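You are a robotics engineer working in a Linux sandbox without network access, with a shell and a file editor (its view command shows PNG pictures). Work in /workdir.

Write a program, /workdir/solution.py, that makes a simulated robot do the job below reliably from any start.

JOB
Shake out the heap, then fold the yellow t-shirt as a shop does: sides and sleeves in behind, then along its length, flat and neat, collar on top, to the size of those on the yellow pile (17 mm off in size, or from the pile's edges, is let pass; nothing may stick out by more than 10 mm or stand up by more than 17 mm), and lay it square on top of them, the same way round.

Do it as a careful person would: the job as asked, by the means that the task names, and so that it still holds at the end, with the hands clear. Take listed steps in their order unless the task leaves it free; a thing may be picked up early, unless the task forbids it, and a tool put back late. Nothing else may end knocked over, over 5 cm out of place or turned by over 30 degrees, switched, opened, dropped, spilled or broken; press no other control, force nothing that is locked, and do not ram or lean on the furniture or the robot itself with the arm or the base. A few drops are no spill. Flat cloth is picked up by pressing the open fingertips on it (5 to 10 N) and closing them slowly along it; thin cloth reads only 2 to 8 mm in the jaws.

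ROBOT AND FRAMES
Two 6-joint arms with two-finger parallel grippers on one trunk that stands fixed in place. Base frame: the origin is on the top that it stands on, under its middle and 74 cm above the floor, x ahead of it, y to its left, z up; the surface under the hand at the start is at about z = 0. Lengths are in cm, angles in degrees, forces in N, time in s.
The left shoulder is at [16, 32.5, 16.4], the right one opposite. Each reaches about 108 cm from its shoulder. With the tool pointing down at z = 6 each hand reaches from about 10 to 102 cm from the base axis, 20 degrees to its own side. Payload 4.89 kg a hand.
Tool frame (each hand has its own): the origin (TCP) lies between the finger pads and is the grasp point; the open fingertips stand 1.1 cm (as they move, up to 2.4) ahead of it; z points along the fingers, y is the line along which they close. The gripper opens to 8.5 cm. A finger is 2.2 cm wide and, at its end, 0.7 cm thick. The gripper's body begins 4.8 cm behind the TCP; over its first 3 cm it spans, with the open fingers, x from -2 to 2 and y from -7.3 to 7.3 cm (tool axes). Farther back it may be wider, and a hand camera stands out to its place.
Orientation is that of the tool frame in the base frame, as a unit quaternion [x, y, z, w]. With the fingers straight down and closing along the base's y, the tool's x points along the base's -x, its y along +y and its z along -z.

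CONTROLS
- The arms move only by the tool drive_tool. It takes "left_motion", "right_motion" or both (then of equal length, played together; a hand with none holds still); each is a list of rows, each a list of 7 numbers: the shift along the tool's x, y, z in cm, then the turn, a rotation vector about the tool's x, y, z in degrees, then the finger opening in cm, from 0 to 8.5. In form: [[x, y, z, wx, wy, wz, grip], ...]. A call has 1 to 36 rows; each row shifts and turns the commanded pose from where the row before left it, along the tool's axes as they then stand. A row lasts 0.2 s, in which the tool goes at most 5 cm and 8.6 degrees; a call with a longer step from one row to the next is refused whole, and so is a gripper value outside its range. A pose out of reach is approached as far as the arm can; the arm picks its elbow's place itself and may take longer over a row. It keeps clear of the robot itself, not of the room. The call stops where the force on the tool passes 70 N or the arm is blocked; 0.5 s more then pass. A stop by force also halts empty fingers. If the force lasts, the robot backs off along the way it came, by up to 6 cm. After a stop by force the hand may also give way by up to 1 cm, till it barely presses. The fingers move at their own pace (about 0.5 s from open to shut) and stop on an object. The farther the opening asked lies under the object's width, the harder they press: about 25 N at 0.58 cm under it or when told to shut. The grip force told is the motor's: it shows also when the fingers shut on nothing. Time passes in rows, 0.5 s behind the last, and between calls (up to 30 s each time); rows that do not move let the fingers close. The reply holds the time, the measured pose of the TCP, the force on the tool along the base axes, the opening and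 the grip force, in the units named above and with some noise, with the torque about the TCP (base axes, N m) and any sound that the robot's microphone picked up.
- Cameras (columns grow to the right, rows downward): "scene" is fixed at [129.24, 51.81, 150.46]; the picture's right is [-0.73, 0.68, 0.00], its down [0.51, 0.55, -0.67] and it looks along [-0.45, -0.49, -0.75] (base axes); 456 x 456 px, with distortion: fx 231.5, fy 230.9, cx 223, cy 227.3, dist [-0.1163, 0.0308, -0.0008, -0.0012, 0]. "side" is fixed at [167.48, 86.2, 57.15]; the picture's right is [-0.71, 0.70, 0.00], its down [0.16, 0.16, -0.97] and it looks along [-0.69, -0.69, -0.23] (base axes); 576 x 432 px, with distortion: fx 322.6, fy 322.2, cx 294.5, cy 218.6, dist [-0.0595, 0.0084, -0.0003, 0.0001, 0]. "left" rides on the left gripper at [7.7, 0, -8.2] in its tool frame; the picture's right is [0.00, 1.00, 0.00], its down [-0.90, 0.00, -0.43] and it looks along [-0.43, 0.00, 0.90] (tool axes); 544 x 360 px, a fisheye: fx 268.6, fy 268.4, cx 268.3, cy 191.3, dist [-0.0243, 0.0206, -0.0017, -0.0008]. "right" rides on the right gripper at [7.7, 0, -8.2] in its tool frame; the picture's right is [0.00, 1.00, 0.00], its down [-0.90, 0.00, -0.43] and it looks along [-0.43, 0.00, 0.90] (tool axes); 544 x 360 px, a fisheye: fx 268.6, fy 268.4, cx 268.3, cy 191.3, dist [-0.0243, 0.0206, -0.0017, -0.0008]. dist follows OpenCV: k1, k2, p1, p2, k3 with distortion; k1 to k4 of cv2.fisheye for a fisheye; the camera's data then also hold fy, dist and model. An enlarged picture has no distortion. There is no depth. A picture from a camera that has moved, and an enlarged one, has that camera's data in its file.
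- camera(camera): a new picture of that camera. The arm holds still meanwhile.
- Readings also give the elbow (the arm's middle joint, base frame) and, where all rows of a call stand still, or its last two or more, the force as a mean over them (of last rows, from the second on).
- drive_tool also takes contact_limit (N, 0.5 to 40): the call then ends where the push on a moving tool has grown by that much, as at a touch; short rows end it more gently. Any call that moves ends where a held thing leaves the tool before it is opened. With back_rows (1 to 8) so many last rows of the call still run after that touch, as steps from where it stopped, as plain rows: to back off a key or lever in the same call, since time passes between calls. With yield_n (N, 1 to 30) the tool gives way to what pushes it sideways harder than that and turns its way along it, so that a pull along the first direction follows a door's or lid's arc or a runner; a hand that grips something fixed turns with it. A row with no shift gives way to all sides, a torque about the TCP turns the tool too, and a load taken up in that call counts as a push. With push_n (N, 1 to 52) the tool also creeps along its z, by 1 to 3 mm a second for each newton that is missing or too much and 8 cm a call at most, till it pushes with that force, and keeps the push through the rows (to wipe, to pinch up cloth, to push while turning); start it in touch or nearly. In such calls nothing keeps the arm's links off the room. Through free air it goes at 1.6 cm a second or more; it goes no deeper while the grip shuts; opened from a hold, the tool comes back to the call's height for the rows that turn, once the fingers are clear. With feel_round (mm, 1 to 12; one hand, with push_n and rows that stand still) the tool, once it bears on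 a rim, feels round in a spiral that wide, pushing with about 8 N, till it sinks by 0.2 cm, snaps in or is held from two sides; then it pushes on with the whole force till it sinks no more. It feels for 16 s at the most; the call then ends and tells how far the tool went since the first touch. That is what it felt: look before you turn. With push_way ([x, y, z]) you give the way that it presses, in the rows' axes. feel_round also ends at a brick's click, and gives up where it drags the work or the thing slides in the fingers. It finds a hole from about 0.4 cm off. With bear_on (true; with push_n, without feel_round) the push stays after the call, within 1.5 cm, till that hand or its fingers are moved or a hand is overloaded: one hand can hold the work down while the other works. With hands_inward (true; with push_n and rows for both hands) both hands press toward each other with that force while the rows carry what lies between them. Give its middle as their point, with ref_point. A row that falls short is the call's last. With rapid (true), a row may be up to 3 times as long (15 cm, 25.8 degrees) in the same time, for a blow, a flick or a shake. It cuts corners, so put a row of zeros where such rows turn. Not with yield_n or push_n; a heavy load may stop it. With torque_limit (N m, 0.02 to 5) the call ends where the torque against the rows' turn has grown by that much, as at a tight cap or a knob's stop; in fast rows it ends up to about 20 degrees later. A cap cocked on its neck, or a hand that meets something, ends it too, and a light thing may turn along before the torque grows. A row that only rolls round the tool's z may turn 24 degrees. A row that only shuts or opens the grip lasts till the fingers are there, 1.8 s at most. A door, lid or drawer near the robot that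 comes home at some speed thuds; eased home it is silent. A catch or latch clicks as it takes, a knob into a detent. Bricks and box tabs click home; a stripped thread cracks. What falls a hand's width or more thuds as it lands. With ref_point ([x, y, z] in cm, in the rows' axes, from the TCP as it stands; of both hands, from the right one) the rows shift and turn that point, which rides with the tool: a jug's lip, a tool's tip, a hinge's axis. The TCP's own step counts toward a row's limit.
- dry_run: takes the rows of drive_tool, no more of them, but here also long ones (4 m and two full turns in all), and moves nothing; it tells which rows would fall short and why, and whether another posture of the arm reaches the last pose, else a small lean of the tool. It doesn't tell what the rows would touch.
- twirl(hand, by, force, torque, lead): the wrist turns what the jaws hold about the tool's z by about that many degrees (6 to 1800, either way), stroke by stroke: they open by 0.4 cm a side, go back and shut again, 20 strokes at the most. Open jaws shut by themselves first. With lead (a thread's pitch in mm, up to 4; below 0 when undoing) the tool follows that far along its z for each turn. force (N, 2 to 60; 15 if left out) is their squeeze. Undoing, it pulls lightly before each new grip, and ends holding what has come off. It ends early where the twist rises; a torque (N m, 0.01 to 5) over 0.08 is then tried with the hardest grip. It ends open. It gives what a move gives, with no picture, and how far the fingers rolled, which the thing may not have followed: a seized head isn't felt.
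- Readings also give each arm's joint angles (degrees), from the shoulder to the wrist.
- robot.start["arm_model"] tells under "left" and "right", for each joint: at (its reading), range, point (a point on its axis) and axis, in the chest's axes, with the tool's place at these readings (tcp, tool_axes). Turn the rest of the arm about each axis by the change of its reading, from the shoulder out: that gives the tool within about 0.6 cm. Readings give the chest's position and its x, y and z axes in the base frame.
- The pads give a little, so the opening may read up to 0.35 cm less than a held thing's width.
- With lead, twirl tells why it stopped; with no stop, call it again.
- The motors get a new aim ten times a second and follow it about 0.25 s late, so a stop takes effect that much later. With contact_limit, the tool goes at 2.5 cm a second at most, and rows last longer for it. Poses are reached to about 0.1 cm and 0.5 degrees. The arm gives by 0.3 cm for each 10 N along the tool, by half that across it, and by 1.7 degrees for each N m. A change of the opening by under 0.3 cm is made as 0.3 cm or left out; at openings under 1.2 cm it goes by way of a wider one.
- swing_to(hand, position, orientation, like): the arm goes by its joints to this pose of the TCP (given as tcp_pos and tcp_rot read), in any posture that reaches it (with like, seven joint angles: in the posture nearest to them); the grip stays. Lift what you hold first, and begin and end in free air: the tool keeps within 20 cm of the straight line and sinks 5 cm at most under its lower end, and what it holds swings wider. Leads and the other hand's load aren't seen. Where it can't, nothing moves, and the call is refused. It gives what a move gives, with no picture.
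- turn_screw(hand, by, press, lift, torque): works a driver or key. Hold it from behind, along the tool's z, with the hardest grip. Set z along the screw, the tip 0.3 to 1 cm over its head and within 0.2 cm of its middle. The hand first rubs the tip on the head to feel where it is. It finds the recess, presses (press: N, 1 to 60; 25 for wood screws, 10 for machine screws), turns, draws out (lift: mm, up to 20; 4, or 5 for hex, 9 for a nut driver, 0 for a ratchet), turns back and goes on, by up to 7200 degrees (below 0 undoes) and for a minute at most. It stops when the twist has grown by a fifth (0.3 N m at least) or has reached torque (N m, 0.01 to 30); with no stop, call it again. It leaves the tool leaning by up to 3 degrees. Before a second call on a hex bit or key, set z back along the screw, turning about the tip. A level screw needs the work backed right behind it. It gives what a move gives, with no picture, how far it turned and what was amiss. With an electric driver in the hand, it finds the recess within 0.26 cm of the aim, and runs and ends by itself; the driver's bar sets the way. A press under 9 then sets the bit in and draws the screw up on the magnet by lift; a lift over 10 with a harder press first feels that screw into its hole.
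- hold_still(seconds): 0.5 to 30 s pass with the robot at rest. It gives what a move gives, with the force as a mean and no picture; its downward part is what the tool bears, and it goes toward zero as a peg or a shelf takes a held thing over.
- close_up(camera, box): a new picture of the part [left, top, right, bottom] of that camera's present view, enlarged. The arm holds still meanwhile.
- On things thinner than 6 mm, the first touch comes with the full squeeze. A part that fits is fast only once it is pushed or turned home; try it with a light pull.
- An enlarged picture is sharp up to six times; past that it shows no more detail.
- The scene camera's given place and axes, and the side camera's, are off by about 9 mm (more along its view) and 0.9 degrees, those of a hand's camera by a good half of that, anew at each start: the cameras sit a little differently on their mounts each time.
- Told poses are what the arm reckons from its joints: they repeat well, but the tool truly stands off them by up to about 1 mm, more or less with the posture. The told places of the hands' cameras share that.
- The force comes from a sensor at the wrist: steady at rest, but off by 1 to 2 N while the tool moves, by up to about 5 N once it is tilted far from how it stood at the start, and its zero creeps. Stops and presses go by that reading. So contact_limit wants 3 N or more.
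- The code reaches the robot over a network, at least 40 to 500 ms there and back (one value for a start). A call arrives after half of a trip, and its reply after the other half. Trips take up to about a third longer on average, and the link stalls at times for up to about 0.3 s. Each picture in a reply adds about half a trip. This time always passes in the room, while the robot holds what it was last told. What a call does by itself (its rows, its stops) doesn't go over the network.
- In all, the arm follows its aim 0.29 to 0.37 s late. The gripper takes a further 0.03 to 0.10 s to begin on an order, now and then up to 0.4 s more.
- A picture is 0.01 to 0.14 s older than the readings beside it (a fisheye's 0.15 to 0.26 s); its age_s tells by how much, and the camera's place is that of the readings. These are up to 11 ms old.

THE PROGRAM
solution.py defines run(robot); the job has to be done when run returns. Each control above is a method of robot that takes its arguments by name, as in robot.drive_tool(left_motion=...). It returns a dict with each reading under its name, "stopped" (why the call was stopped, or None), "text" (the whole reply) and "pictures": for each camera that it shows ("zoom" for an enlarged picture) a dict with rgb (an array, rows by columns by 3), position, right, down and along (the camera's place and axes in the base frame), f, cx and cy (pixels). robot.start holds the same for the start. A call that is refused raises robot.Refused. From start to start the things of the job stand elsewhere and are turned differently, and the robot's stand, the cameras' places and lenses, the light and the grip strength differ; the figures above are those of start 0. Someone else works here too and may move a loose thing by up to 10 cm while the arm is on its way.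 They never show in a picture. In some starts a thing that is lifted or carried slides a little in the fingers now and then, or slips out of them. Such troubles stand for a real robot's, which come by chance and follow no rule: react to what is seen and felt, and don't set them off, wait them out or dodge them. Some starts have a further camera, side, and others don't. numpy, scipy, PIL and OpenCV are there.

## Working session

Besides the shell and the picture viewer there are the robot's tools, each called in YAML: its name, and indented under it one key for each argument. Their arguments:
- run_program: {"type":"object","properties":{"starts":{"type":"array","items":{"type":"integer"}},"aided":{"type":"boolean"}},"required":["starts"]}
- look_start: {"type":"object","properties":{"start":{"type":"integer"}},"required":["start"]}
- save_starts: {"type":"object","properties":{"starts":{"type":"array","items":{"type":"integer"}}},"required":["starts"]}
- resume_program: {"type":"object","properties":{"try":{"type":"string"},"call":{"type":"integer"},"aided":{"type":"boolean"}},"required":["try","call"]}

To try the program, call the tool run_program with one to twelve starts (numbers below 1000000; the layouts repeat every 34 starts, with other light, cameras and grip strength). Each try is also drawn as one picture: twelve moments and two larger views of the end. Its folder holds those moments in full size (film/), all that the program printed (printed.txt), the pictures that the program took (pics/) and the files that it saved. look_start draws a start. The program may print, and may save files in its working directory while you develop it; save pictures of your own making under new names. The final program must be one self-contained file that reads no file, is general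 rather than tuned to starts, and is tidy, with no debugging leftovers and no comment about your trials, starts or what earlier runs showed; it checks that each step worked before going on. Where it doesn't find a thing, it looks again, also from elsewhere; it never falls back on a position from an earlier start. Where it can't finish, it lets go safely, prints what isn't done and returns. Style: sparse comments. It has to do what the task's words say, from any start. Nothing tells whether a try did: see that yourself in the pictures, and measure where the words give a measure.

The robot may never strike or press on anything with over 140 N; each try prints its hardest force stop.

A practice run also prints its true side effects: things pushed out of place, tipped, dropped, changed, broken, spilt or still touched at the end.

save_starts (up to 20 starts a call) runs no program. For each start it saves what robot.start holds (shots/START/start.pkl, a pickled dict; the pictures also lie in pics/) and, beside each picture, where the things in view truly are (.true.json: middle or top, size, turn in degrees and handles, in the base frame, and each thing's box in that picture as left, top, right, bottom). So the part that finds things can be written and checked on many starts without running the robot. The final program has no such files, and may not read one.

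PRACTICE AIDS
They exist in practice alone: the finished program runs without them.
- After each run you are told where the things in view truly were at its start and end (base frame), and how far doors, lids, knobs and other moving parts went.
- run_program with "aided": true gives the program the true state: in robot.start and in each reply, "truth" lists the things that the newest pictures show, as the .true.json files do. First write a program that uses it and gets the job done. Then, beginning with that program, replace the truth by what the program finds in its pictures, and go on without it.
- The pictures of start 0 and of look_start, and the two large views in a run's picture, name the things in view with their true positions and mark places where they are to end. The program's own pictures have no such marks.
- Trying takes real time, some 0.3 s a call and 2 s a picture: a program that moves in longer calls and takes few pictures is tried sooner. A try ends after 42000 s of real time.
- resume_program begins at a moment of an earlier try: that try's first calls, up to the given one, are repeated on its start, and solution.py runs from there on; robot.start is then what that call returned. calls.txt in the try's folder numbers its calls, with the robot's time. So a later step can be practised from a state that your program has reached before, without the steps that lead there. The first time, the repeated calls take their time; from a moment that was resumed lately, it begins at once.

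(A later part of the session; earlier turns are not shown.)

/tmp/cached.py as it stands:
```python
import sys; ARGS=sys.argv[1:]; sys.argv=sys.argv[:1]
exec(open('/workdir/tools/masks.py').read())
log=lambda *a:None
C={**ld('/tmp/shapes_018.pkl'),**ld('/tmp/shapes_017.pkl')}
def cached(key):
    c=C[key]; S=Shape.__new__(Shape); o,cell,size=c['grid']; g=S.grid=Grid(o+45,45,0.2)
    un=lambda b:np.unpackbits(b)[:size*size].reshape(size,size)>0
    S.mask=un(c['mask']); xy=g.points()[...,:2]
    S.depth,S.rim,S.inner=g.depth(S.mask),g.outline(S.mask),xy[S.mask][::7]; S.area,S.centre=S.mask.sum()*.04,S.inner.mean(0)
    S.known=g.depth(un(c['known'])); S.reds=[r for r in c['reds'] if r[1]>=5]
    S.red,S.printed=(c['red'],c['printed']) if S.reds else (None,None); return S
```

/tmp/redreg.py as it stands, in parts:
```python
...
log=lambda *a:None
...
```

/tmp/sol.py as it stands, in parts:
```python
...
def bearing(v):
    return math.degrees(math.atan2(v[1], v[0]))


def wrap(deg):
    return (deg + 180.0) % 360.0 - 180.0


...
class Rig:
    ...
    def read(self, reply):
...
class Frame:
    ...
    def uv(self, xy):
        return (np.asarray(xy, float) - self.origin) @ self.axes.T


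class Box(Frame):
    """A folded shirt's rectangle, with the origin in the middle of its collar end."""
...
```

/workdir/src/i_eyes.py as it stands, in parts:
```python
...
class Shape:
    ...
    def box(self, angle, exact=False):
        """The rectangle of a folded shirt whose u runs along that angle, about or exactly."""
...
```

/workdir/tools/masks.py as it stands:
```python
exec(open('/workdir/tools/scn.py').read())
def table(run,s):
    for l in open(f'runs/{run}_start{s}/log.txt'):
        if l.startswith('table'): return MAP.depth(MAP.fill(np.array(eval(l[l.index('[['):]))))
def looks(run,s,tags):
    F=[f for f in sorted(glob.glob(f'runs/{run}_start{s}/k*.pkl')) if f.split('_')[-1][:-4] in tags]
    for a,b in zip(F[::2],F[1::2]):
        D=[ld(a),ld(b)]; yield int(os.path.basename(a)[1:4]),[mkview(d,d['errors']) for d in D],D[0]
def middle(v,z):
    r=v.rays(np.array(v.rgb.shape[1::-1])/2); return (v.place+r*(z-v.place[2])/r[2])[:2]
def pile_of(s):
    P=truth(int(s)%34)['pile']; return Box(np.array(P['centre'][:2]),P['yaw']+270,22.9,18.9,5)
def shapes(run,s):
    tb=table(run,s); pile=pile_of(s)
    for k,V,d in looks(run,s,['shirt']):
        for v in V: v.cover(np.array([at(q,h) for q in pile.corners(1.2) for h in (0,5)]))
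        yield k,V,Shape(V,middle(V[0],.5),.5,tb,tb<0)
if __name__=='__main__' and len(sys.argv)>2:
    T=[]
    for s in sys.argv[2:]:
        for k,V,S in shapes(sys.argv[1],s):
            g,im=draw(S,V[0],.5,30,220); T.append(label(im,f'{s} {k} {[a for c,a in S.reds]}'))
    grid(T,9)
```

View /workdir/view/g.png

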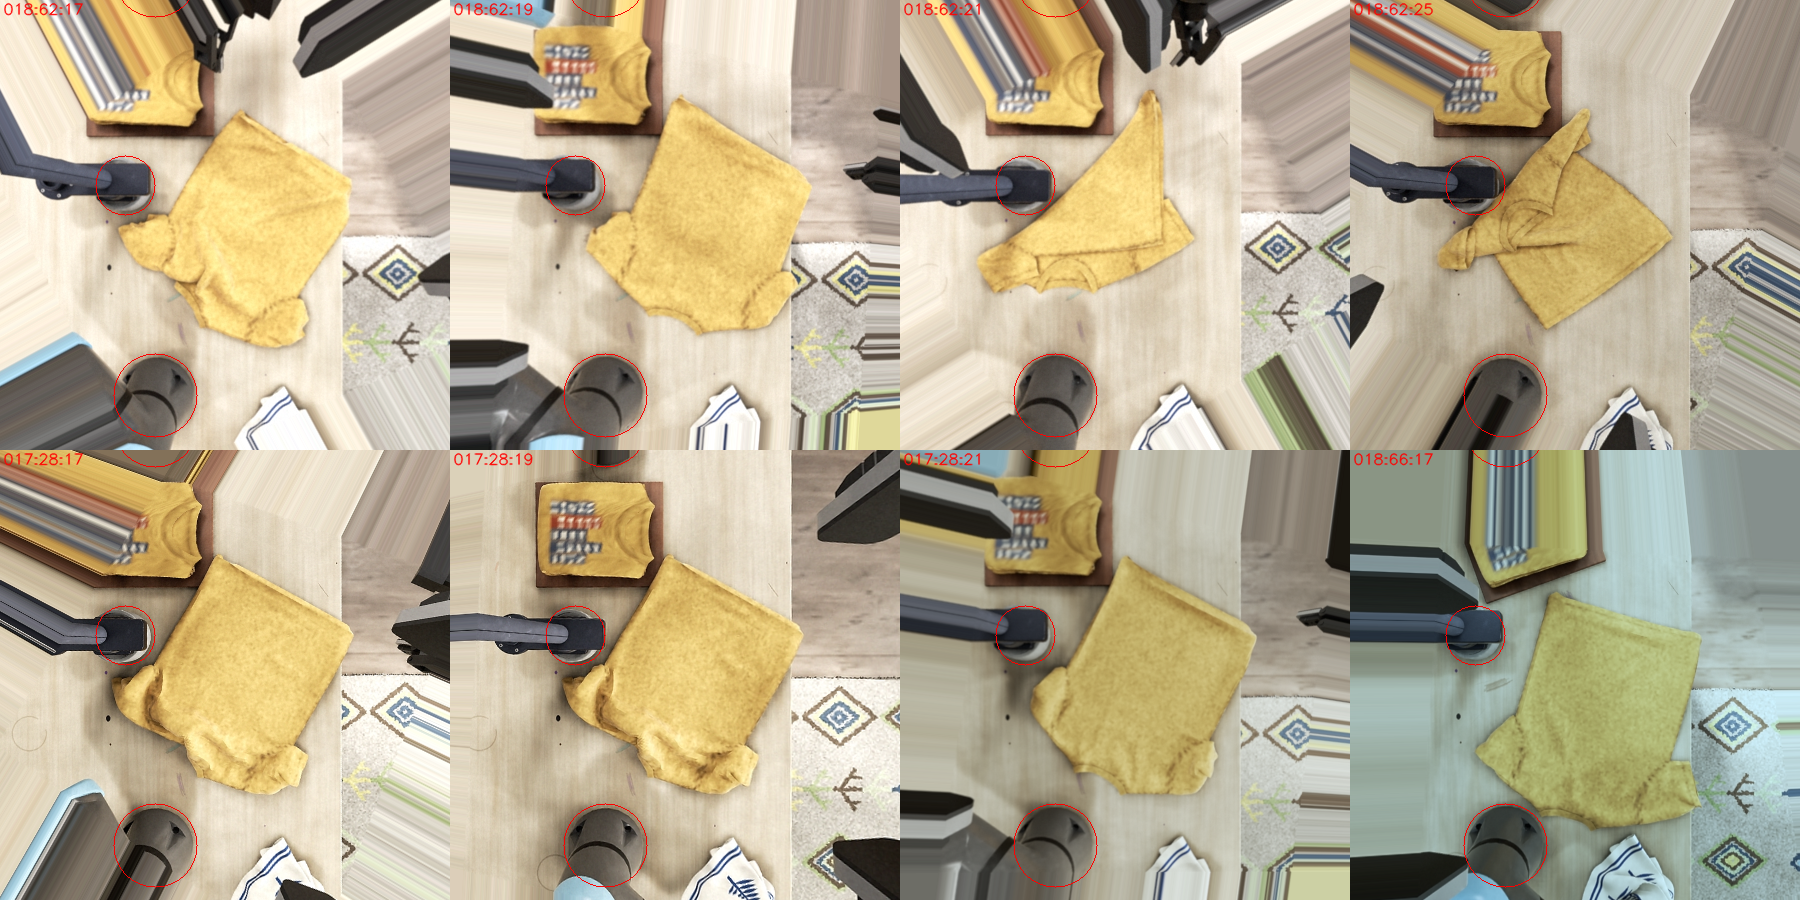

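```bash
cd /workdir; python3 - <<'E'
import glob,re
for run in ('016','017','018'):
  for d in sorted(glob.glob(f'runs/{run}_start*')):
    L=open(d+'/log.txt').read().split('\n'); what=None
    for n,l in enumerate(L):
        if re.match(r'(plan|fold|hem fold|stack|tugs|sleeves|tow)',l): what=l[:60]
        if l.startswith(('moved','released')):
            F=[eval(x) for x in re.findall(r'F(\[.*?\])',l)]; P=[eval(x) for x in re.findall(r'[lr]:(\[.*?\])',l)]
            for i in (0,1):
                if F[i][2]>4: print(d[5:],l.split()[0],'lr'[i],P[i],F[i],what)
E
cat src/b_kin.py | head -45
```

```text
016_start11 moved l [26.95, -42.69, 8.41] [3.9, -2.1, 5.0] stack [17.8 -0.9] [-4.2 21.7 18.3] 17.7 [[[38.3, 5.0, 2.8, -
016_start11 moved r [27.79, -56.41, 8.93] [3.0, 1.1, 4.3] stack [17.8 -0.9] [-4.2 21.7 18.3] 17.7 [[[38.3, 5.0, 2.8, -
016_start25 moved l [22.76, -44.08, 8.38] [1.6, -1.5, 5.3] stack [16.7 -5.7] [360.1  21.8  18.4] 28.3 [[[36.8, 2.0, 2.8
017_start28 moved l [-2.58, -13.39, 8.74] [3.6, -0.8, 4.7] stack [14.4 28.3] [298.7  22.5  19.5] 13.3 [[[31.7, 14.0, 2.
018_start44 moved r [30.12, -33.14, 2.65] [-1.2, 5.9, 9.4] plan hem 62.3 (0, 180) lay [ 15. -24.] -120 -1 pinch [[[40.9


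# ---------------------------------------------------------------- arm geometry

UPPER, FORE, OFFSET, WRIST, FLANGE = 42.5, 39.2, 13.4, 10.0, 24.2
MAST = np.array([[[0, 0, 0], [0, 0, 6]], [[-7, 0, 10], [4, 0, 10]], [[0, 0, 8], [-15, 0, 78]],
                 [[-13, 0, 78], [-13, 0, 90]]], float)
MAST_RADII, MAST_X = np.array([5.5, 4.5, 2.5, 6.0]), -8.0
MAST_SLACK = np.array([0.5, 0.5, 1.0, 1.5, 2.0, 2.5, 2.5, 2.5, 2.5])
LINK_RADII = np.array([7.5, 7.5, 5.5, 6.0, 4.5, 4.2, 4.2, 4.2, 2.2, 2.5, 1.5])


def segment_gaps(a, b):
    """Distances between the segments a (..., m, 2, dim) and b (..., n, 2, dim), as (..., m, n)."""
    a, b = (np.moveaxis(x, (-2, -1), (0, 1)).astype(np.float32, order="C") for x in (a[..., :, None, :, :], b[..., None, :, :, :]))
    u, v, w = a[1] - a[0], b[1] - b[0], [p - q for p, q in zip(a[0], b[0])]
    uu, vv, uv, uw, vw = (sum(p * q for p, q in zip(x, y)) for x, y in ((u, u), (v, v), (u, v), (u, w), (v, w)))
    s = np.clip((uv * vw - vv * uw) / np.maximum(uu * vv - uv * uv, 1e-3), 0, 1)
    t = np.clip((uv * s + vw) / (vv + 1e-6), 0, 1)
    s = np.clip((uv * t - uw) / (uu + 1e-6), 0, 1)
    return np.sqrt(sum((z + s * x - t * y) ** 2 for x, y, z in zip(u, v, w)))


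class Arm:
    """Closed-form posture (elbow up) of one arm, with its links as capsules."""

    def __init__(self, start, hand):
        model = start["arm_model"][hand]
        self.base = np.array(model["point"][0]) + start["chest position"]
        self.side = model["axis"][0][2]
        self.limits = np.delete(np.array(model["range"]), 2, axis=0)

    def solve(self, pos, rot):
        """For arrays of poses: the joint angles, the links, and the room (cm) left by the arm's own limits."""
        x, y, z = rot[..., 0], rot[..., 1], rot[..., 2]
        wrist = pos - FLANGE * z
        d = wrist - self.base
        radius = np.hypot(d[..., 0], d[..., 1])
        az = np.arctan2(d[..., 1], d[..., 0]) - self.side * np.arcsin(np.minimum(OFFSET / (radius + 1e-9), 1))
        out = np.stack([np.cos(az), np.sin(az), 0 * az], -1)
        across = self.side * np.cross(UP, out)
        axis5 = self.side * unit(np.cross(z, across))
        elbow_end = d - WRIST * axis5
        r, h = (elbow_end * out).sum(-1), elbow_end[..., 2]
        span = np.hypot(r, h)
```

```bash
cd /workdir; cut -c1-230 runs/018_start40/log.txt | grep -vE "^(    [0-9]|press|moved|calib|table|yellow|as_pile|pinched|  )" | head -42; echo; grep -h "^sleeves.*expected" runs/018_start*/log.txt runs/017_start*/log.txt | cut -c1-100
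```

```text
start 33
pile [34.68 43.05] [302.49  22.74  18.83   4.97   3.26]
layout False 120.0 {1: (np.float64(26.155301681090613), 3.0, 2.0), -1: (np.float64(5.69566320079776), 6.0, 0.0)} 
shape [11.1 17.7] area 286 cut 0.0 red []
hem [-25.4  24.3] -3.1 miss 1.38 red side 0.0
plan tips 28.2 (240, 150) lay [44. -9.] -60 1 pinch [[[14.8, 27.9, 2.5, 136.1, 18.0, -17.3, 0.0], [9.3, 7.2, 2.4, 226.1, 3.5, 3.6, 0.0]]]
stretched t=102.9 real=1368 l:[40.3, 42.59, 47.35] F[-1.0, 0.8, -0.4] w0.29 r:[-0.71, 18.73, 47.16] F[1.9, 1.4, -0.5] w0.36 
gap 47.3
shaken t=106.0 real=1448 l:[39.79, 42.56, 47.32] F[-0.5, 1.2, -0.6] w0.29 r:[-0.23, 19.22, 47.36] F[0.4, 0.8, -0.9] w0.36 
released t=114.1 real=1699 l:[66.94, -0.77, 8.14] F[0.0, 0.4, 0.2] w1.36 r:[24.67, -23.51, 7.81] F[-0.1, 2.4, -0.6] w1.36 
shape [36.8  2.3] area 1007 cut 0.0 red []
hem [ 50.4 -22.5] 118.6 miss 0.14 red side 0.0
plan hem 21.9 (0, 0) lay [16.  5.] 180 -1 pinch [[[42.4, 21.6, 2.4, -150.9, 8.7, 4.9, 0.0], [17.6, 7.8, 2.4, 29.1, 4.4, 2.4, 0.0]]]
stretched t=143.5 real=1980 l:[62.87, 20.82, 47.36] F[0.3, -2.6, 0.3] w0.24 r:[62.8, -11.48, 47.28] F[0.0, 3.8, -1.1] w0.32 stopped in row 1 (left hand): the force on the tool changed by as much as was asked; the commanded pose no
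gap 30.5
released t=151.6 real=2349 l:[11.76, 19.57, 7.99] F[0.3, 0.2, -0.6] w1.44 r:[11.22, -10.86, 8.17] F[0.9, 1.0, -0.7] w1.44 
shape [34.8  5.5] area 1397 cut 0.0 red []
hem [57.7  5.1] 179.3 miss 0.25 red side 0.0
sleeves [30, 39]
tugs {(): 200.0, (7, -7): np.float64(-67.79284136396969), (4.5, -4.5): np.float64(-42.44671739463356), (-4.5, 4.5): np.float64(-2.410025791287822)}
released t=180.0 real=2630 l:[47.26, -25.52, 8.28] F[0.4, 0.2, 0.5] w1.36 r:[15.05, -20.24, 8.14] F[0.7, 0.8, -0.7] w1.36 
shape [33.4 -0.3] area 1437 cut 0.004 red []
sleeves [25, 78] [56.2 -0.5] 181.6 0.36 expected [57.6 -3.2]
released t=206.5 real=3033 l:[12.85, 23.42, 7.98] F[0.2, 1.3, -0.7] w1.44 r:[42.0, 33.88, 8.14] F[0.2, -0.1, -0.4] w1.36 
shape [32.7  7.4] area 1460 cut 0.028 red []
shape [32.8  7.4] area 1456 cut 0.028 red []
sleeves [45, 76] [55.2  6.8] 179.8 0.26 expected [56.   7.6]
side 1 frame [55.2  6.8] 179.8 edge [ 8.2 12.8 17.  20.6 22.4 22.  21.2 19.2 17.2 15.9 15.9 15.9 15.9 15.9
 15.9 15.9 15.9 16.1 16.1 16.1] [np.True_, np.True_]
fold [[10.2, 21.2], [42.4, 14.9]] 3.8 [[[12.7, -8.0, 2.4, 179.8, 5.0, -0.0, 0.0], [44.9, -14.4, 2.4, 179.8, 10.0, -0.0, 0.0]]] [[12.7, 4.7, 3.8, 179.8, 5.1, 20.0, 0.0], [45.0, 9.0, 3.6, 179.8, 10.1, 30.0, 0.0]]
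released t=240.6 real=3802 l:[12.66, 8.76, 8.8] F[0.2, -0.3, 0.5] w1.4 r:[45.08, 13.18, 8.7] F[-0.6, 0.9, -0.4] w1.36 
shape [32.5 10.9] area 1123 cut 0.0 red []
refit [np.float32(0.15), np.float32(0.98)]
side 1 frame [54.8  6. ] 179.5 edge [8.2 9.  8.8 8.8 8.8 8.9 8.7 8.7 8.7 8.7 8.8 8.8 8.8 8.8 8.8 8.8 8.9 8.3
 8.5 8.5] [np.False_, np.False_]
side -1 frame [54.8  7.1] 181.0 edge [ 8.2 12.8 16.9 21.3 24.1 24.8 23.4 22.  20.5 15.9 16.  15.8 15.8 15.9
 15.9 15.7 15.8 15.8 15.6 15.5] [np.True_, np.True_]
fold [[11.6, -23.4], [42.3, -14.3]] 16.6 [[[12.4, 20.7, 2.5, 181.0, 20.0, 0.4, 0.0], [42.8, 30.3, 2.4, 181.0, 5.0, 0.1, 0.0]]] [[12.2, 9.0, 3.7, 181.0, 10.5, -24.8, 0.0], [43.4, 2.5, 4.2, 181.0, 10.5, -29.8, 0.0]]
released t=270.9 real=4375 l:[12.54, 4.77, 8.8] F[0.1, 0.9, -0.7] w1.44 r:[43.52, -1.67, 9.11] F[0.8, 1.1, -0.8] w1.4 
shape [32.1  6.8] area 757 cut 0.0 red []
refit [np.float32(0.16), np.float32(1.08)]
side -1 frame [54.1  7.2] 180.9 edge [8.3 8.6 9.  9.  9.1 8.9 8.9 9.  8.8 8.8 8.9 8.9 8.7 8.8 8.8 8.6 8.7 8.5

sleeves [40, 50] [48.  15.1] 240.3 0.44 expected [49.8 13.9]
sleeves [34, 63] [42.1 17.8] 239.5 0.1 expected [40.9 19.2]
sleeves [38, 65] [47.8 14.3] 241.2 0.65 expected [49. 14.]
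sleeves [75, 60] [39.5 17.3] 240.0 0.28 expected [40.6 18.3]
sleeves [25, 78] [56.2 -0.5] 181.6 0.36 expected [57.6 -3.2]
sleeves [45, 76] [55.2  6.8] 179.8 0.26 expected [56.   7.6]
sleeves [49, 30] [25.3 -8.7] 26.3 0.83 expected [ 26.9 -11. ]
sleeves [73, 67] [22.8 -3.2] 27.4 0.17 expected [23.  -3.8]
sleeves [56, 47] [ 14.6 -12.2] 359.5 0.19 expected [ 14.4 -10.9]
sleeves [66, 71] [14.7 -5.6] 360.8 0.2 expected [14.6 -4. ]
sleeves [45, 68] [24.1 20.1] 327.1 0.15 expected [23.9 19.3]
sleeves [65, 74] [20.8 14.2] 326.4 0.21 expected [19.7 13.2]
sleeves [52, 59] [44.7 14.6] 247.4 0.67 expected [49.8 13.3]
sleeves [57, 72] [37.7 16.9] 248.2 0.11 expected [37.2 17.7]
sleeves [58, 39] [ 14.8 -12.1] 361.8 0.19 expected [ 14.6 -10.2]
sleeves [63, 71] [14.1 -2.4] 360.5 0.24 expected [14.5 -3.9]
sleeves [69, 34] [ 16.1 -11.9] 363.1 0.19 expected [ 15.7 -13.1]
sleeves [67, 35] [16.7 -4. ] 368.1 0.16 expected [15.6 -3.8]
sleeves [57, 54] [-50.2  26.7] 329.1 0.17 expected [-49.9  27.5]
sleeves [69, 57] [-47.4  29.9] 330.3 0.29 expected [-47.3  31.6]
sleeves [45, 64] [24.  21.8] 329.4 0.2 expected [24.  21.1]
sleeves [64, 73] [21.8 15.7] 326.2 0.15 expected [19.9 14.8]
sleeves [79, 60] [-51.2  35.9] 334.2 0.16 expected [-50.9  38. ]
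sleeves [72, 61] [-53.   29.8] 329.8 0.17 expected [-54.7  28.5]
sleeves [58, 56] [ 14.5 -10.8] 361.4 0.17 expected [ 14.6 -10.1]
sleeves [63, 61] [15.6 -4.9] 367.0 0.14 expected [14.3 -2.6]
sleeves [57, 27] [26.  -8.1] 29.0 0.67 expected [26.2 -9.7]
sleeves [64, 51] [25.  -4.5] 33.5 0.16 expected [23.2 -3.1]
sleeves [70, 55] [36.4 17.7] 238.2 0.31 expected [37.2 18.4]
sleeves [64, 70] [42.4 12.3] 241.7 0.23 expected [43.3 13.4]
```

```bash
cd /workdir; python3 - <<'E'
import glob,re,pickle,os
import numpy as np
for run in ('016','017','018'):
  for d in sorted(glob.glob(f'runs/{run}_start*')):
    last=None; L=open(d+'/log.txt').read().split('\n')
    for f in sorted(glob.glob(d+'/k*.pkl')):
        x=pickle.load(open(f,'rb'))
        if not isinstance(x,dict) or not x.get('truth'): continue
        for t in x['truth']:
            if t['name']=='folded yellow t-shirt' and t['centre'][2]>3:
                cur=np.array([*t['centre'][:2],t['yaw']]); k=int(os.path.basename(f)[1:4])
                if last is not None and (np.abs(cur-last[0])>[.35,.35,1.5]).any():
                    print(d[5:],'k',last[1],'->',k,last[0],cur)
                    on=False
                    for l in L:
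                        m=re.match(r'\s+(\d+) ',l)
                        if m: on=last[1]<=int(m[1])<k; continue
                        if on and re.match('plan|fold|hem fold|stack|tugs|off|released|stretched',l): print('      ',l[:150])
                last=(cur,k)
E
```

```text
018_start40 k 10 -> 19 [34.6 43.2 31. ] [33.9 44.5 34. ]
       plan tips 28.2 (240, 150) lay [44. -9.] -60 1 pinch [[[14.8, 27.9, 2.5, 136.1, 18.0, -17.3, 0.0], [9.3, 7.2, 2.4, 226.1, 3.5, 3.6, 0.0]]]
       stretched t=102.9 real=1368 l:[40.3, 42.59, 47.35] F[-1.0, 0.8, -0.4] w0.29 r:[-0.71, 18.73, 47.16] F[1.9, 1.4, -0.5] w0.36 
       released t=114.1 real=1699 l:[66.94, -0.77, 8.14] F[0.0, 0.4, 0.2] w1.36 r:[24.67, -23.51, 7.81] F[-0.1, 2.4, -0.6] w1.36 
       plan hem 21.9 (0, 0) lay [16.  5.] 180 -1 pinch [[[42.4, 21.6, 2.4, -150.9, 8.7, 4.9, 0.0], [17.6, 7.8, 2.4, 29.1, 4.4, 2.4, 0.0]]]
       stretched t=143.5 real=1980 l:[62.87, 20.82, 47.36] F[0.3, -2.6, 0.3] w0.24 r:[62.8, -11.48, 47.28] F[0.0, 3.8, -1.1] w0.32 stopped in row 1 (left han
       released t=151.6 real=2349 l:[11.76, 19.57, 7.99] F[0.3, 0.2, -0.6] w1.44 r:[11.22, -10.86, 8.17] F[0.9, 1.0, -0.7] w1.44 
       tugs {(): 200.0, (7, -7): np.float64(-67.79284136396969), (4.5, -4.5): np.float64(-42.44671739463356), (-4.5, 4.5): np.float64(-2.410025791287822)}
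       released t=180.0 real=2630 l:[47.26, -25.52, 8.28] F[0.4, 0.2, 0.5] w1.36 r:[15.05, -20.24, 8.14] F[0.7, 0.8, -0.7] w1.36 
       released t=206.5 real=3033 l:[12.85, 23.42, 7.98] F[0.2, 1.3, -0.7] w1.44 r:[42.0, 33.88, 8.14] F[0.2, -0.1, -0.4] w1.36 
018_start58 k 15 -> 17 [38.3 40.6 20. ] [38.7 40.5 24. ]
       plan hem 26.7 (180, 0) lay [ 23. -19.] -120 1 pinch [[[49.9, 27.8, 2.4, 122.3, 2.7, -4.2, 0.0], [64.7, 4.4, 2.4, 122.3, 5.3, -8.5, 0.0]]]
       stretched t=189.1 real=2709 l:[60.19, 14.51, 47.22] F[-3.9, 2.2, -1.6] w0.29 r:[32.41, 28.28, 47.09] F[3.3, -2.5, -0.7] w0.29 stopped in row 1 (right 
       released t=197.2 real=3122 l:[34.59, -30.84, 8.26] F[-0.8, -0.8, -0.5] w1.36 r:[7.88, -15.37, 8.24] F[0.1, 0.3, 0.6] w1.43 
```

```bash
cd /workdir; export OMP_NUM_THREADS=1; cat > /tmp/len.py <<'E'
exec(open('/tmp/cached.py').read())
def tt(d,name='yellow t-shirt'): return [t for t in d['truth'] if t['name']==name]
for run in ARGS:
  for d in sorted(glob.glob(f'runs/{run}_start*')):
    s=d.split('start')[1]; txt=open(d+'/log.txt').read()
    if 'top covered' not in txt: continue
    P=pile_of(s); F=sorted(glob.glob(d+'/k*.pkl')); out=''
    kend=[f for f in F if f.endswith('pilebox.pkl')][0]
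    for f in F:
        if f>kend: break
        x=ld(f)
        if not isinstance(x,dict) or not x.get('truth'): continue
        for t in tt(x,'folded yellow t-shirt'):
            if t['centre'][2]>3: P=Box(np.array(t['centre'][:2]),P.angle+wrap(4*(t['yaw']-P.angle))/4,22.9,18.9,5)
        k=int(os.path.basename(f)[1:4])
        if (run,s,k) in C and tt(x):
            S=cached((run,s,k)); t=tt(x)[0]
            if 330<S.area<480 and k>20:
                a=bearing(np.array(t['centre'][:2])-t['neck'][:2]); b=S.box(a); u=b.uv(S.rim)[:,0]
                out='table: neck u %.1f extent %.1f (%.1f) neck-fold corners %.1f'%(b.uv(t['neck'][:2])[0]-u.min(),np.ptp(u),b.length,np.sort(b.uv(np.array(t['corners'])[:,:2])[:,0])[2:].mean()-b.uv(t['neck'][:2])[0])
        if f.endswith('final.pkl') and tt(x): fin=tt(x)[0]
    c=P.uv(np.array(fin['corners'])[:,:2]); c=c[np.argsort(c[:,0])]; n=P.uv(fin['neck'][:2])
    print(run,s,out,'| pile: neck',n.round(1),'shoulders',c[:2,0].round(1),np.sort(c[:2,1]).round(1),'fold',c[2:,0].round(1),np.sort(c[2:,1]).round(1),'neck-fold %.1f'%(c[2:,0].mean()-n[0]),re.findall(r'jut (\S+) (\[.*?\])',txt)[0])
E
python3 /tmp/len.py 017 018
```

```text
Traceback (most recent call last):
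  File "/tmp/len.py", line 23, in <module>
    print(run,s,out,'| pile: neck',n.round(1),'shoulders',c[:2,0].round(1),np.sort(c[:2,1]).round(1),'fold',c[2:,0].round(1),np.sort(c[2:,1]).round(1),'neck-fold %.1f'%(c[2:,0].mean()-n[0]),re.findall(r'jut (\S+) (\[.*?\])',txt)[0])
                                                                                                                                                                                              ~~~~~~~~~~~~~~~~~~~~~~~~~~~~~~~~~~~~~~^^^
IndexError: list index out of range
```

```bash
cd /workdir; export OMP_NUM_THREADS=1; sed -i "s/,re.findall(r'jut (\\\\S+) (\\\\\[.\*?\\\\\])',txt)\[0\])/)/" /tmp/len.py; tail -1 /tmp/len.py | cut -c200-; python3 /tmp/len.py 017 018
```

```text
017 11 table: neck u 1.0 extent 22.6 (22.1) neck-fold corners 20.7 | pile: neck [ 1.9 -2.6] shoulders [1.5 3.1] [-10.6   6.4] fold [22.1 22.4] [-9.   8.6] neck-fold 20.4
017 14 table: neck u 0.6 extent 22.8 (22.5) neck-fold corners 21.2 | pile: neck [ 2.1 -2.4] shoulders [1.5 3.4] [-10.2   6.5] fold [22.5 22.8] [-8.7  8.6] neck-fold 20.6
017 15 table: neck u 1.1 extent 24.2 (23.3) neck-fold corners 22.1 | pile: neck [ 1.  -1.4] shoulders [1.2 2.6] [-9.9  7.5] fold [22.9 23.2] [-8.3  8.6] neck-fold 22.0
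017 19 table: neck u 1.1 extent 22.2 (21.8) neck-fold corners 20.5 | pile: neck [0.2 0.2] shoulders [0.2 1.5] [-9.6  7.2] fold [21.4 21.7] [-7.9  7.8] neck-fold 21.3
017 20 table: neck u 0.8 extent 22.6 (22.2) neck-fold corners 21.5 | pile: neck [ 1.  -0.6] shoulders [1.6 2.5] [-10.2   7.4] fold [21.8 22.5] [-7.9  8.3] neck-fold 21.1
017 25 table: neck u 1.4 extent 22.9 (22.3) neck-fold corners 21.0 | pile: neck [ 1.2 -0.6] shoulders [0.9 3. ] [-10.2   7.4] fold [23.  23.1] [-7.6  8.8] neck-fold 21.9
017 28 table: neck u 1.6 extent 23.2 (22.4) neck-fold corners 20.8 | pile: neck [ 1.4 -1.7] shoulders [1.8 2.5] [-9.6  8.8] fold [21.7 23.3] [-9.   8.9] neck-fold 21.1
017 4 table: neck u 1.4 extent 23.5 (22.8) neck-fold corners 21.3 | pile: neck [0.6 0.1] shoulders [1.5 2.5] [-7.8 12.9] fold [22.3 22.6] [-7.4  8.6] neck-fold 21.9
017 8 table: neck u 1.4 extent 23.1 (22.7) neck-fold corners 21.1 | pile: neck [ 1.3 -1.1] shoulders [1.3 1.7] [-8.  8.] fold [22.4 22.9] [-8.5  9.2] neck-fold 21.4
018 37 table: neck u 1.2 extent 22.2 (21.9) neck-fold corners 20.7 | pile: neck [ 1.5 -0.1] shoulders [2.  3.4] [-9.8  8.8] fold [21.8 21.9] [-7.6  9.3] neck-fold 20.4
018 41 table: neck u 0.7 extent 22.9 (22.5) neck-fold corners 21.2 | pile: neck [ 0.4 -0.9] shoulders [0.7 1.6] [-9.6  8.1] fold [21.8 21.9] [-8.4  8.6] neck-fold 21.5
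018 47 table: neck u 1.3 extent 23.1 (22.3) neck-fold corners 21.2 | pile: neck [ 0.2 -1.4] shoulders [1.7 1.7] [-10.2  10.5] fold [21.5 22.1] [-8.6  8.4] neck-fold 21.6
018 50 table: neck u 1.0 extent 22.5 (22.1) neck-fold corners 20.7 | pile: neck [ 1.4 -1.1] shoulders [1.9 2.5] [-9.9  8.8] fold [21.5 22. ] [-8.6  8.9] neck-fold 20.4
018 55 table: neck u 1.0 extent 22.0 (21.9) neck-fold corners 20.5 | pile: neck [1.1 2. ] shoulders [1.7 1.9] [-7.9  9.8] fold [21.3 21.5] [-7.3  9. ] neck-fold 20.3
018 58 table: neck u 1.4 extent 22.6 (22.1) neck-fold corners 20.1 | pile: neck [1.8 0.8] shoulders [2.4 2.8] [-8.2  8.6] fold [22.1 23.2] [-8.6  9.1] neck-fold 20.8
018 66 table: neck u 1.0 extent 21.8 (21.3) neck-fold corners 20.2 | pile: neck [ 1.6 -1.7] shoulders [1.2 2.6] [-9.6  9.6] fold [20.4 21.3] [-7.3  9.3] neck-fold 19.3
```

```bash
cd /workdir; grep -n "crease" old/src017/h_places.py old/src017/k_job.py; grep -h -E "^(strip|box|top cov)" runs/018_start{37,41,47,50,55,58,66}/log.txt | cut -c1-110; cat tools/sim.py | head -120
```

```text
old/src017/h_places.py:215:    def side_fold(self, frame, grips, crease, level, bound=250.0):
old/src017/h_places.py:216:        return self._cheapest([side_fold_path(frame, grips, crease, level, order) for order in (1, -1)], bound)
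old/src017/h_places.py:220:        best, crease = NO_PLAN, max(self.scene.pile.length + 0.4, strip.length / 2)
old/src017/h_places.py:222:            plan = self._cheapest([hem_fold_path(strip, crease, side, draw) for side in (1, -1)], min(bound, best.cost) - 5 * draw)
old/src017/h_places.py:225:                best.outcome = Box(strip.xy((draw + crease / 2, 0)), strip.angle, crease - 1, strip.width)
old/src017/k_job.py:185:    def fold_side(self, shape, frame, side, crease, level, needed):
old/src017/k_job.py:188:        plan = self.layout.side_fold(frame, grips, side * crease, level)
strip [41.1 16.8] [240.6  43.3  17.6   0.3] [17.9 17.9 17.9 17.7 18.  17.7 17.6 17.6 17.6 17.7 17.7 17.7 17.5 
box [40.7 16.3] [240.6  21.7  18.5   0.3 240.6]
top covered 1.00 peak 3.76 jut 0.78 [19.3 22.6] print [-0.55 -0.63] [([37.1, 41.9], np.float64(38.0))]
strip [ 41.3 -18.4] [120.9  43.6  18.2   0.5] [18.1 18.5 18.6 18.6 18.6 18.4 18.4 18.4 18.4 18.3 18.1 18.1 18.
box [ 40.9 -17.6] [120.9  22.5  18.6   0.5 120.1]
top covered 1.00 peak 3.62 jut 1.44 [19.2 23.7] print [-2.26 -0.57] [([43.4, 35.9], np.float64(42.1))]
strip [25.1 -3.5] [29.8 43.1 18.   0.8] [18.8 19.  18.9 18.8 18.5 18.3 18.1 18.  18.1 18.  18.1 17.8 17.6 17.5
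box [25.6 -3.3] [29.8 22.3 18.7  0.7 29.9]
top covered 1.00 peak 3.09 jut 1.62 [21.3 23.7] print [-2.04 -1.25] [([35.7, 36.3], np.float64(36.0))]
strip [16.3 -5.7] [360.4  43.1  18.2   0.5] [18.8 19.  19.  19.  18.6 18.6 18.2 18.  18.4 18.2 18.2 18.2 18.2 
box [17.4 -5.7] [360.4  22.   18.6   0.5 360.6]
top covered 1.00 peak 4.01 jut 0.96 [20.  23.2] print [-1.57 -0.97] [([34.3, -49.1], np.float64(34.9))]
strip [21.5 12.9] [328.7  43.4  17.6   0.5] [18.4 18.2 18.4 18.1 17.9 17.9 17.6 17.6 17.7 17.5 17.6 17.4 17.4 
box [22.1 12.5] [3.287e+02 2.180e+01 1.810e+01 3.000e-01 3.280e+02]
top covered 1.00 peak 3.35 jut 1.19 [19.2 23. ] print [-1.35  1.82] [([41.3, -50.7], np.float64(37.1))]
strip [37.7 15.9] [246.8  43.5  17.7   0.5] [17.1 17.6 17.9 18.  18.  17.9 17.8 17.8 17.8 17.8 17.8 17.7 17.7 
box [37.2 15.5] [246.8  22.   18.5   0.3 243.9]
top covered 1.00 peak 3.48 jut 1.06 [19.2 23.2] print [-0.31 -0.63] [([41.1, 37.7], np.float64(40.4))]
strip [18.  37.1] [287.3  43.5  17.6   0.4] [18.2 18.4 18.2 18.4 18.2 18.  17.9 17.8 17.6 17.7 17.6 17.5 17.5 
box [20.3 31.1] [287.3  21.4  18.2   0.5 284.4]
top covered 1.00 peak 3.79 jut 0.81 [20.2 21.7] print [-1.48 -0.75] [([8.1, -20.1], np.float64(31.0))]
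"""kinematic fake with a crude renderer"""
import pickle,sys,os,json,glob,time,traceback
G={}; exec(compile(open(os.environ.get("SOL","/workdir/solution.py")).read(),'/workdir/solution.py','exec'),G); globals().update({k:v for k,v in G.items() if not k.startswith('__')})
G['keep']=lambda n,o:pickle.dump(o,open('/tmp/noway_%d.pkl'%(time.time()%1e6),'wb')) if n=='noway' else None
VERB=os.environ.get('V','1')
G['log']=lambda *a:print(*a) if VERB!='0' else None
G['say']=(lambda *a:None) if VERB!='2' else G['say']
ld=lambda f:pickle.load(open(f,'rb'))
TB=ld('/tmp/TB.pkl');TH=ld('/tmp/TH.pkl')
rng=np.random.default_rng(1)
NO=cv2.GaussianBlur(rng.normal(0,1,(1024,1024)).astype('f4'),(0,0),1.5); NO/=NO.std()
BIG=cv2.GaussianBlur(rng.normal(0,1,(1024,1024)).astype('f4'),(0,0),9); BIG/=BIG.std()
def tex(T,xy,cell=0.12): return cv2.remap(T,((xy/cell)%1023).astype('f4'),None,cv2.INTER_LINEAR)
HANDSET={28:dict(centre=[4.5,-20,4],yaw=-90),32:dict(centre=[10.5,-21,4],yaw=-108)}
def truth(s):
    T={'pile':HANDSET[s]} if s in HANDSET else {}
    for f in glob.glob(f'/workdir/shots/{s}/pics/*.true.json'):
        for t in json.load(open(f))['things']:
            if t['name']=='yellow t-shirt': T['shirt']=t
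            if t['name']=='folded yellow t-shirt' and t['centre'][2]>3: T['pile']=t
    return T
SURVEYS=[0,1,2,9,12,15,17,18,20,27,28,32]
UG=Grid((20,0),40,0.1)
class Fake:
    Refused=RuntimeError
    def __init__(s,i):
        s.start=ld(f'/workdir/shots/{i}/start.pkl'); s.cur=dict(s.start); T=truth(i); s.arms={h:Arm(s.start,h) for h in HANDS}
        c=np.array(T['shirt']['centre'][:2]); k=min(SURVEYS,key=lambda k:dist(truth(k)['shirt']['centre'][:2],c))
        s.table=MAP.fill(TB[k]); s.others=np.any([s.table&False]+list(TH[k][1]),0)
        s.pile=Frame(np.array(T['pile']['centre'][:2]),T['pile']['yaw']+270)
        oc=np.array(T['shirt']['own_corners'])[2:,:2]; m=oc.mean(0); s.frame=Frame(m,bearing(oc[0]-oc[1])); d=dist(*oc)/2+1
        s.poly=np.array([(d,0),(4,7),(-4,7),(-d,0),(-4,-7),(4,-7)]); s.kind='heap'; s.face=(-1)**i; s.print=None
        s.P={h:np.array(s.start[h+'_tcp_pos'],float) for h in HANDS}; s.R={h:Rotation.from_quat(s.start[h+'_tcp_rot']).as_matrix() for h in HANDS}
        s.g={h:8.5 for h in HANDS}; s.held={h:False for h in HANDS}; s.trail=[]; s.awake=0; s.minroom=99; s.slips=int(os.environ.get('SLIP',0)); s.bad=int(os.environ.get('BAD',0)); s.off=0
    def ground(s,h): return (7 if s.kind=='done' else 4.5)*(abs(s.pile.uv(s.P[h][:2]+2.4*s.R[h][:2,2]))<[11,9]).all()*(s.kind=='done' and not any(s.held.values()))
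    def tips(s): return np.array([s.P[h]+2.4*s.R[h][:,2] for h in HANDS])
    def drive_tool(s,**kw):
        s.cur=dict(s.cur,stopped=None,text=''); n=max(len(kw.get(h+'_motion',[])) for h in HANDS); assert 0<n<=36
        for k in range(n):
            was=any(s.held.values())
            if was: s.who=[i for i,h in enumerate(HANDS) if s.held[h]]
            if all(s.held.values()) and s.tips()[0,2]>40 and s.slips:
                s.slips-=1; s.held['right']=False; s.lost=True; print('   FAKE slip'); s.cur['stopped']='the thing left the tool'; break
            for h in HANDS:
                if h+'_motion' not in kw: continue
                r=kw[h+'_motion'][k]; m=3 if kw.get('rapid') else 1
                assert np.linalg.norm(r[:3])<=5*m and np.linalg.norm(r[3:6])<=8.6*m and 0<=r[6]<=8.5,r
                s.P[h]=s.P[h]+s.R[h]@np.array(r[:3]); s.R[h]=s.R[h]@Rotation.from_rotvec(r[3:6],degrees=True).as_matrix()
                if r[6]==0 and s.g[h]>0: s.held[h]=s.tips()[HANDS.index(h),2]<2+s.ground(h); s.pinched=s.tips()[:,:2]; s.trail=[]
                if r[6]>0: s.held[h]=False
                s.g[h]=r[6]
            sol=[s.arms[h].solve(s.P[h],s.R[h]) for h in HANDS]; s.minroom=min(s.minroom,sol[0][2],sol[1][2],arms_gap(sol[0][1],sol[1][1]))
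            if was: s.trail.append(s.tips()[:,:2]); s.awake+=.2
            if was and not any(s.held.values()): s.released()
            if kw.get('contact_limit')==4:
                span={'heap':43,'line':43,'rect':29.5,'flat':29.5}.get(s.kind,30); t=s.tips(); over=dist(*t)-span
                if over>0:
                    for h,sg in zip(HANDS,(-1,1)): s.P[h]=s.P[h]+sg*over/2*unit(t[0]-t[1])
                    s.cur['stopped']='touch'; break
        for h in HANDS:
            R=s.R[h]; low=s.P[h][2]+2.38*R[2,2]-1.1*abs(R[2,0]); F=max(0,0.3+s.ground(h)*(not s.trail)-low)*33; j=s.arms[h].solve(s.P[h],R)[0]
            s.cur.update({h+'_tcp_pos':np.round(s.P[h]+[0,0,.03*F],2).tolist(),h+'_tcp_rot':list(Rotation.from_matrix(R).as_quat()),h+'_width':(0.75 if s.kind=='fold3' else 0.3) if s.held[h] else s.g[h],h+'_joint angles':[j[0],j[1],0,*j[2:]],h+'_wrist_force':[0,0,round(F,1)]})
        s.cur['clock']+=n*.2+.7
        return s.cur
    def released(s):
        s._released(); s.trail=[]
    def _released(s):
        if len(s.who)==1 and len(s.trail)>3:
            t=np.array(s.trail)[:,s.who[0]]
            if s.kind=='fold3':
                rear=t[0]-17*s.frame.axes[0]
                for p in t: rear=p+17*unit(rear-p)
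                way=unit(t[-1]-rear); s.frame=Frame(t[-1]-19*way,bearing(way)); return print('   FAKE towed',s.frame.origin.round(1),round(s.frame.angle,1))
            way=unit(t[-1]-t[-6]); s.frame=Frame(t[-1]-40*way,bearing(way)); s.kind="line"; s.print=None
            s.poly=np.array([(21.5,0),(12,4),(-15,7),(-24,0),(-15,-6),(10,-5)])+[20,0]; return print('   FAKE line',s.frame.origin.round(1),round(s.frame.angle,1))
        if s.kind=='flat' and s.trail and s.frame.uv(s.pinched)[:,0].min()<30:
            a,b=s.frame.uv(s.pinched),s.frame.uv(s.trail[-1]); d=(b-a)[:,1].mean()
            if d*a[0,1]>0: s.frame=Frame(s.frame.xy((0,d+1.2*np.sign(d))),s.frame.angle); return print('   FAKE tugged',d.round(1))
        if len(s.trail)<9: return print('   (let go)')
        L,R=s.trail[-1]; mid=(L+R)/2; way=unit(perp(L-R)); way*=np.sign(way@(mid-np.mean(s.trail[-6],0)))
        if s.kind in('heap','line') or s.kind=='rect' and not (s.frame.uv(s.pinched)[:,0]>30).all():
            s.frame=Frame(mid+10*way,bearing(-way)); s.kind='rect'; H=[(11,0),(11,22.5),(14,21),(19,16),(44,16)]
            s.poly=np.array(H+[(u,-v) for u,v in H[::-1]]); s.print=(13,19,-s.face)
        elif s.kind in('rect','flat') and (s.frame.uv(s.pinched)[:,0]>30).all():
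            sg=np.sign(s.frame.uv(s.pinched[0])[1]); s.frame=Frame(mid-41.7*way,bearing(way)); s.face*=sg*np.sign(s.frame.uv(L)[1])
            s.poly=OUTLINE.copy(); s.kind='flat'; s.print=(11,20,1) if s.face<0 else None
        elif s.kind in('flat','fold1'):
            a,b=s.frame.uv(s.pinched),s.frame.uv(s.trail[-1]); sg=np.sign(a[0,1]); cr=(sg*(a[:,1]+b[:,1])/2-1.25+.55).mean()
            m=UG.fill(s.poly)&(sg*UG.points()[...,1]<cr); s.poly=UG.outline(m)[::3]; s.kind={'flat':'fold1','fold1':'fold2'}[s.kind]
        elif s.kind=='fold2' and s.frame.uv(s.pinched)[0,0]>35: s.frame=Frame(s.frame.xy((max(0,s.frame.uv(np.array(s.trail)[:,0])[:,0].max()-s.frame.uv(s.pinched)[0,0]),0)),s.frame.angle); s.poly=UG.outline(UG.fill(s.poly)&(UG.points()[...,0]<22.5))[::3]; s.kind='fold3'
        elif s.kind in('fold2','fold3'): s.kind='done'; s.poly=s.poly*0; s.off=3.0*(s.bad>0); s.bad-=1; print('   placed at',s.pile.uv(s.trail[-1]).round(1).tolist())
        else: print('   ?? unexpected release',s.kind)
        print('   FAKE ->',s.kind,s.frame.origin.round(1),round(s.frame.angle,1),'face',s.face)
    def hold_still(s,seconds): s.cur=dict(s.cur); s.cur['clock']+=seconds; return s.cur
    def render(s,pic,shape):
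        v=View(dict(pic,rgb=np.zeros((*shape,3),'u1'))); rays=v.rays(np.stack(np.meshgrid(np.arange(shape[1]),np.arange(shape[0])),-1))
        hit=lambda z:(v.place+rays*((z-v.place[2])/np.minimum(rays[...,2:],-1e-3)))[...,:2]
        xy=hit(0); im=np.array([90,80,70.])*(1+.1*tex(BIG,hit(-74),.5))[...,None]
        on=MAP.sample(s.table,xy)>.5; im[on]=(np.array([170,155,135.])*(1+.02*tex(NO,xy)+.035*tex(BIG,xy,.2))[...,None])[on]
        on=MAP.sample(s.others,xy)>.5; im[on]=(np.array([150,160,170.])*(1+.3*np.sign(tex(NO,xy,.5)))[...,None])[on]
        def cloth(uv,on,pr):
            im[on]=(np.array([200,160,65.])*(1+.05*tex(NO,uv))[...,None])[on]
            if pr:
                p=on&(uv[...,0]>pr[0])&(uv[...,0]<pr[1])&(abs(uv[...,1])<6); chk=(1+.4*np.sign(np.sin(uv[...,0]*4)*np.sin(uv[...,1]*4)))[...,None]
                im[p]=(np.array([110,110,125.])*chk)[p]; p&=abs(uv[...,1]-1.6*pr[2])<1.2; im[p]=(np.array([170,90,70.])*chk)[p]
        if s.kind!='done':
            uv=s.frame.uv(hit(.4)); cloth(uv,UG.sample(UG.fill(s.poly),uv)>.5,s.print)
        if s.kind=='heap':
            for z in (2,4,6,8): uv=s.frame.uv(hit(z)); cloth(uv+z*7,np.linalg.norm(uv,axis=-1)<7.5-.6*z,None)
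        top=7 if s.kind=='done' else 4
        for z in range(1,top+1): uv=s.pile.uv(hit(z+.4))-[-1.3*(z==7),s.off*(z>4)]*np.array([1,1]); cloth(uv,(abs(uv-[1.3*(z==7),0])<[10.95,8.95]).all(-1),(1,8,1) if z==top else None)
        return dict(pic,rgb=np.clip(im,0,255).astype('u1'))
    def pic(s,h):
        R=s.R[h]; return dict(s.start['pictures'][h],position=s.P[h]+R@[7.7,0,-8.2],right=R[:,1],down=R@[-.902,0,-.431],along=R@[-.431,0,.902])
    def camera(s,camera): return {'pictures':{camera:s.render(s.pic(camera),(360,544))}}
    def close_up(s,camera,box):
        p=s.pic(camera); v=View(p); q=v.rays([box[:2],box[2:],(box[0],box[3]),(box[2],box[1])])@v.axes.T; q=q[:,:2]/q[:,2:]; lo,hi=q.min(0),q.max(0); f=540/(hi-lo).max()
        p=dict(p,f=f,fy=f,cx=-lo[0]*f,cy=-lo[1]*f,model=None); return {'pictures':{'zoom':s.render(p,tuple(((hi-lo)*f).astype(int)[::-1]))}}
if __name__=='__main__':
    os.makedirs('/tmp/fk',exist_ok=True); os.chdir('/tmp/fk')
```

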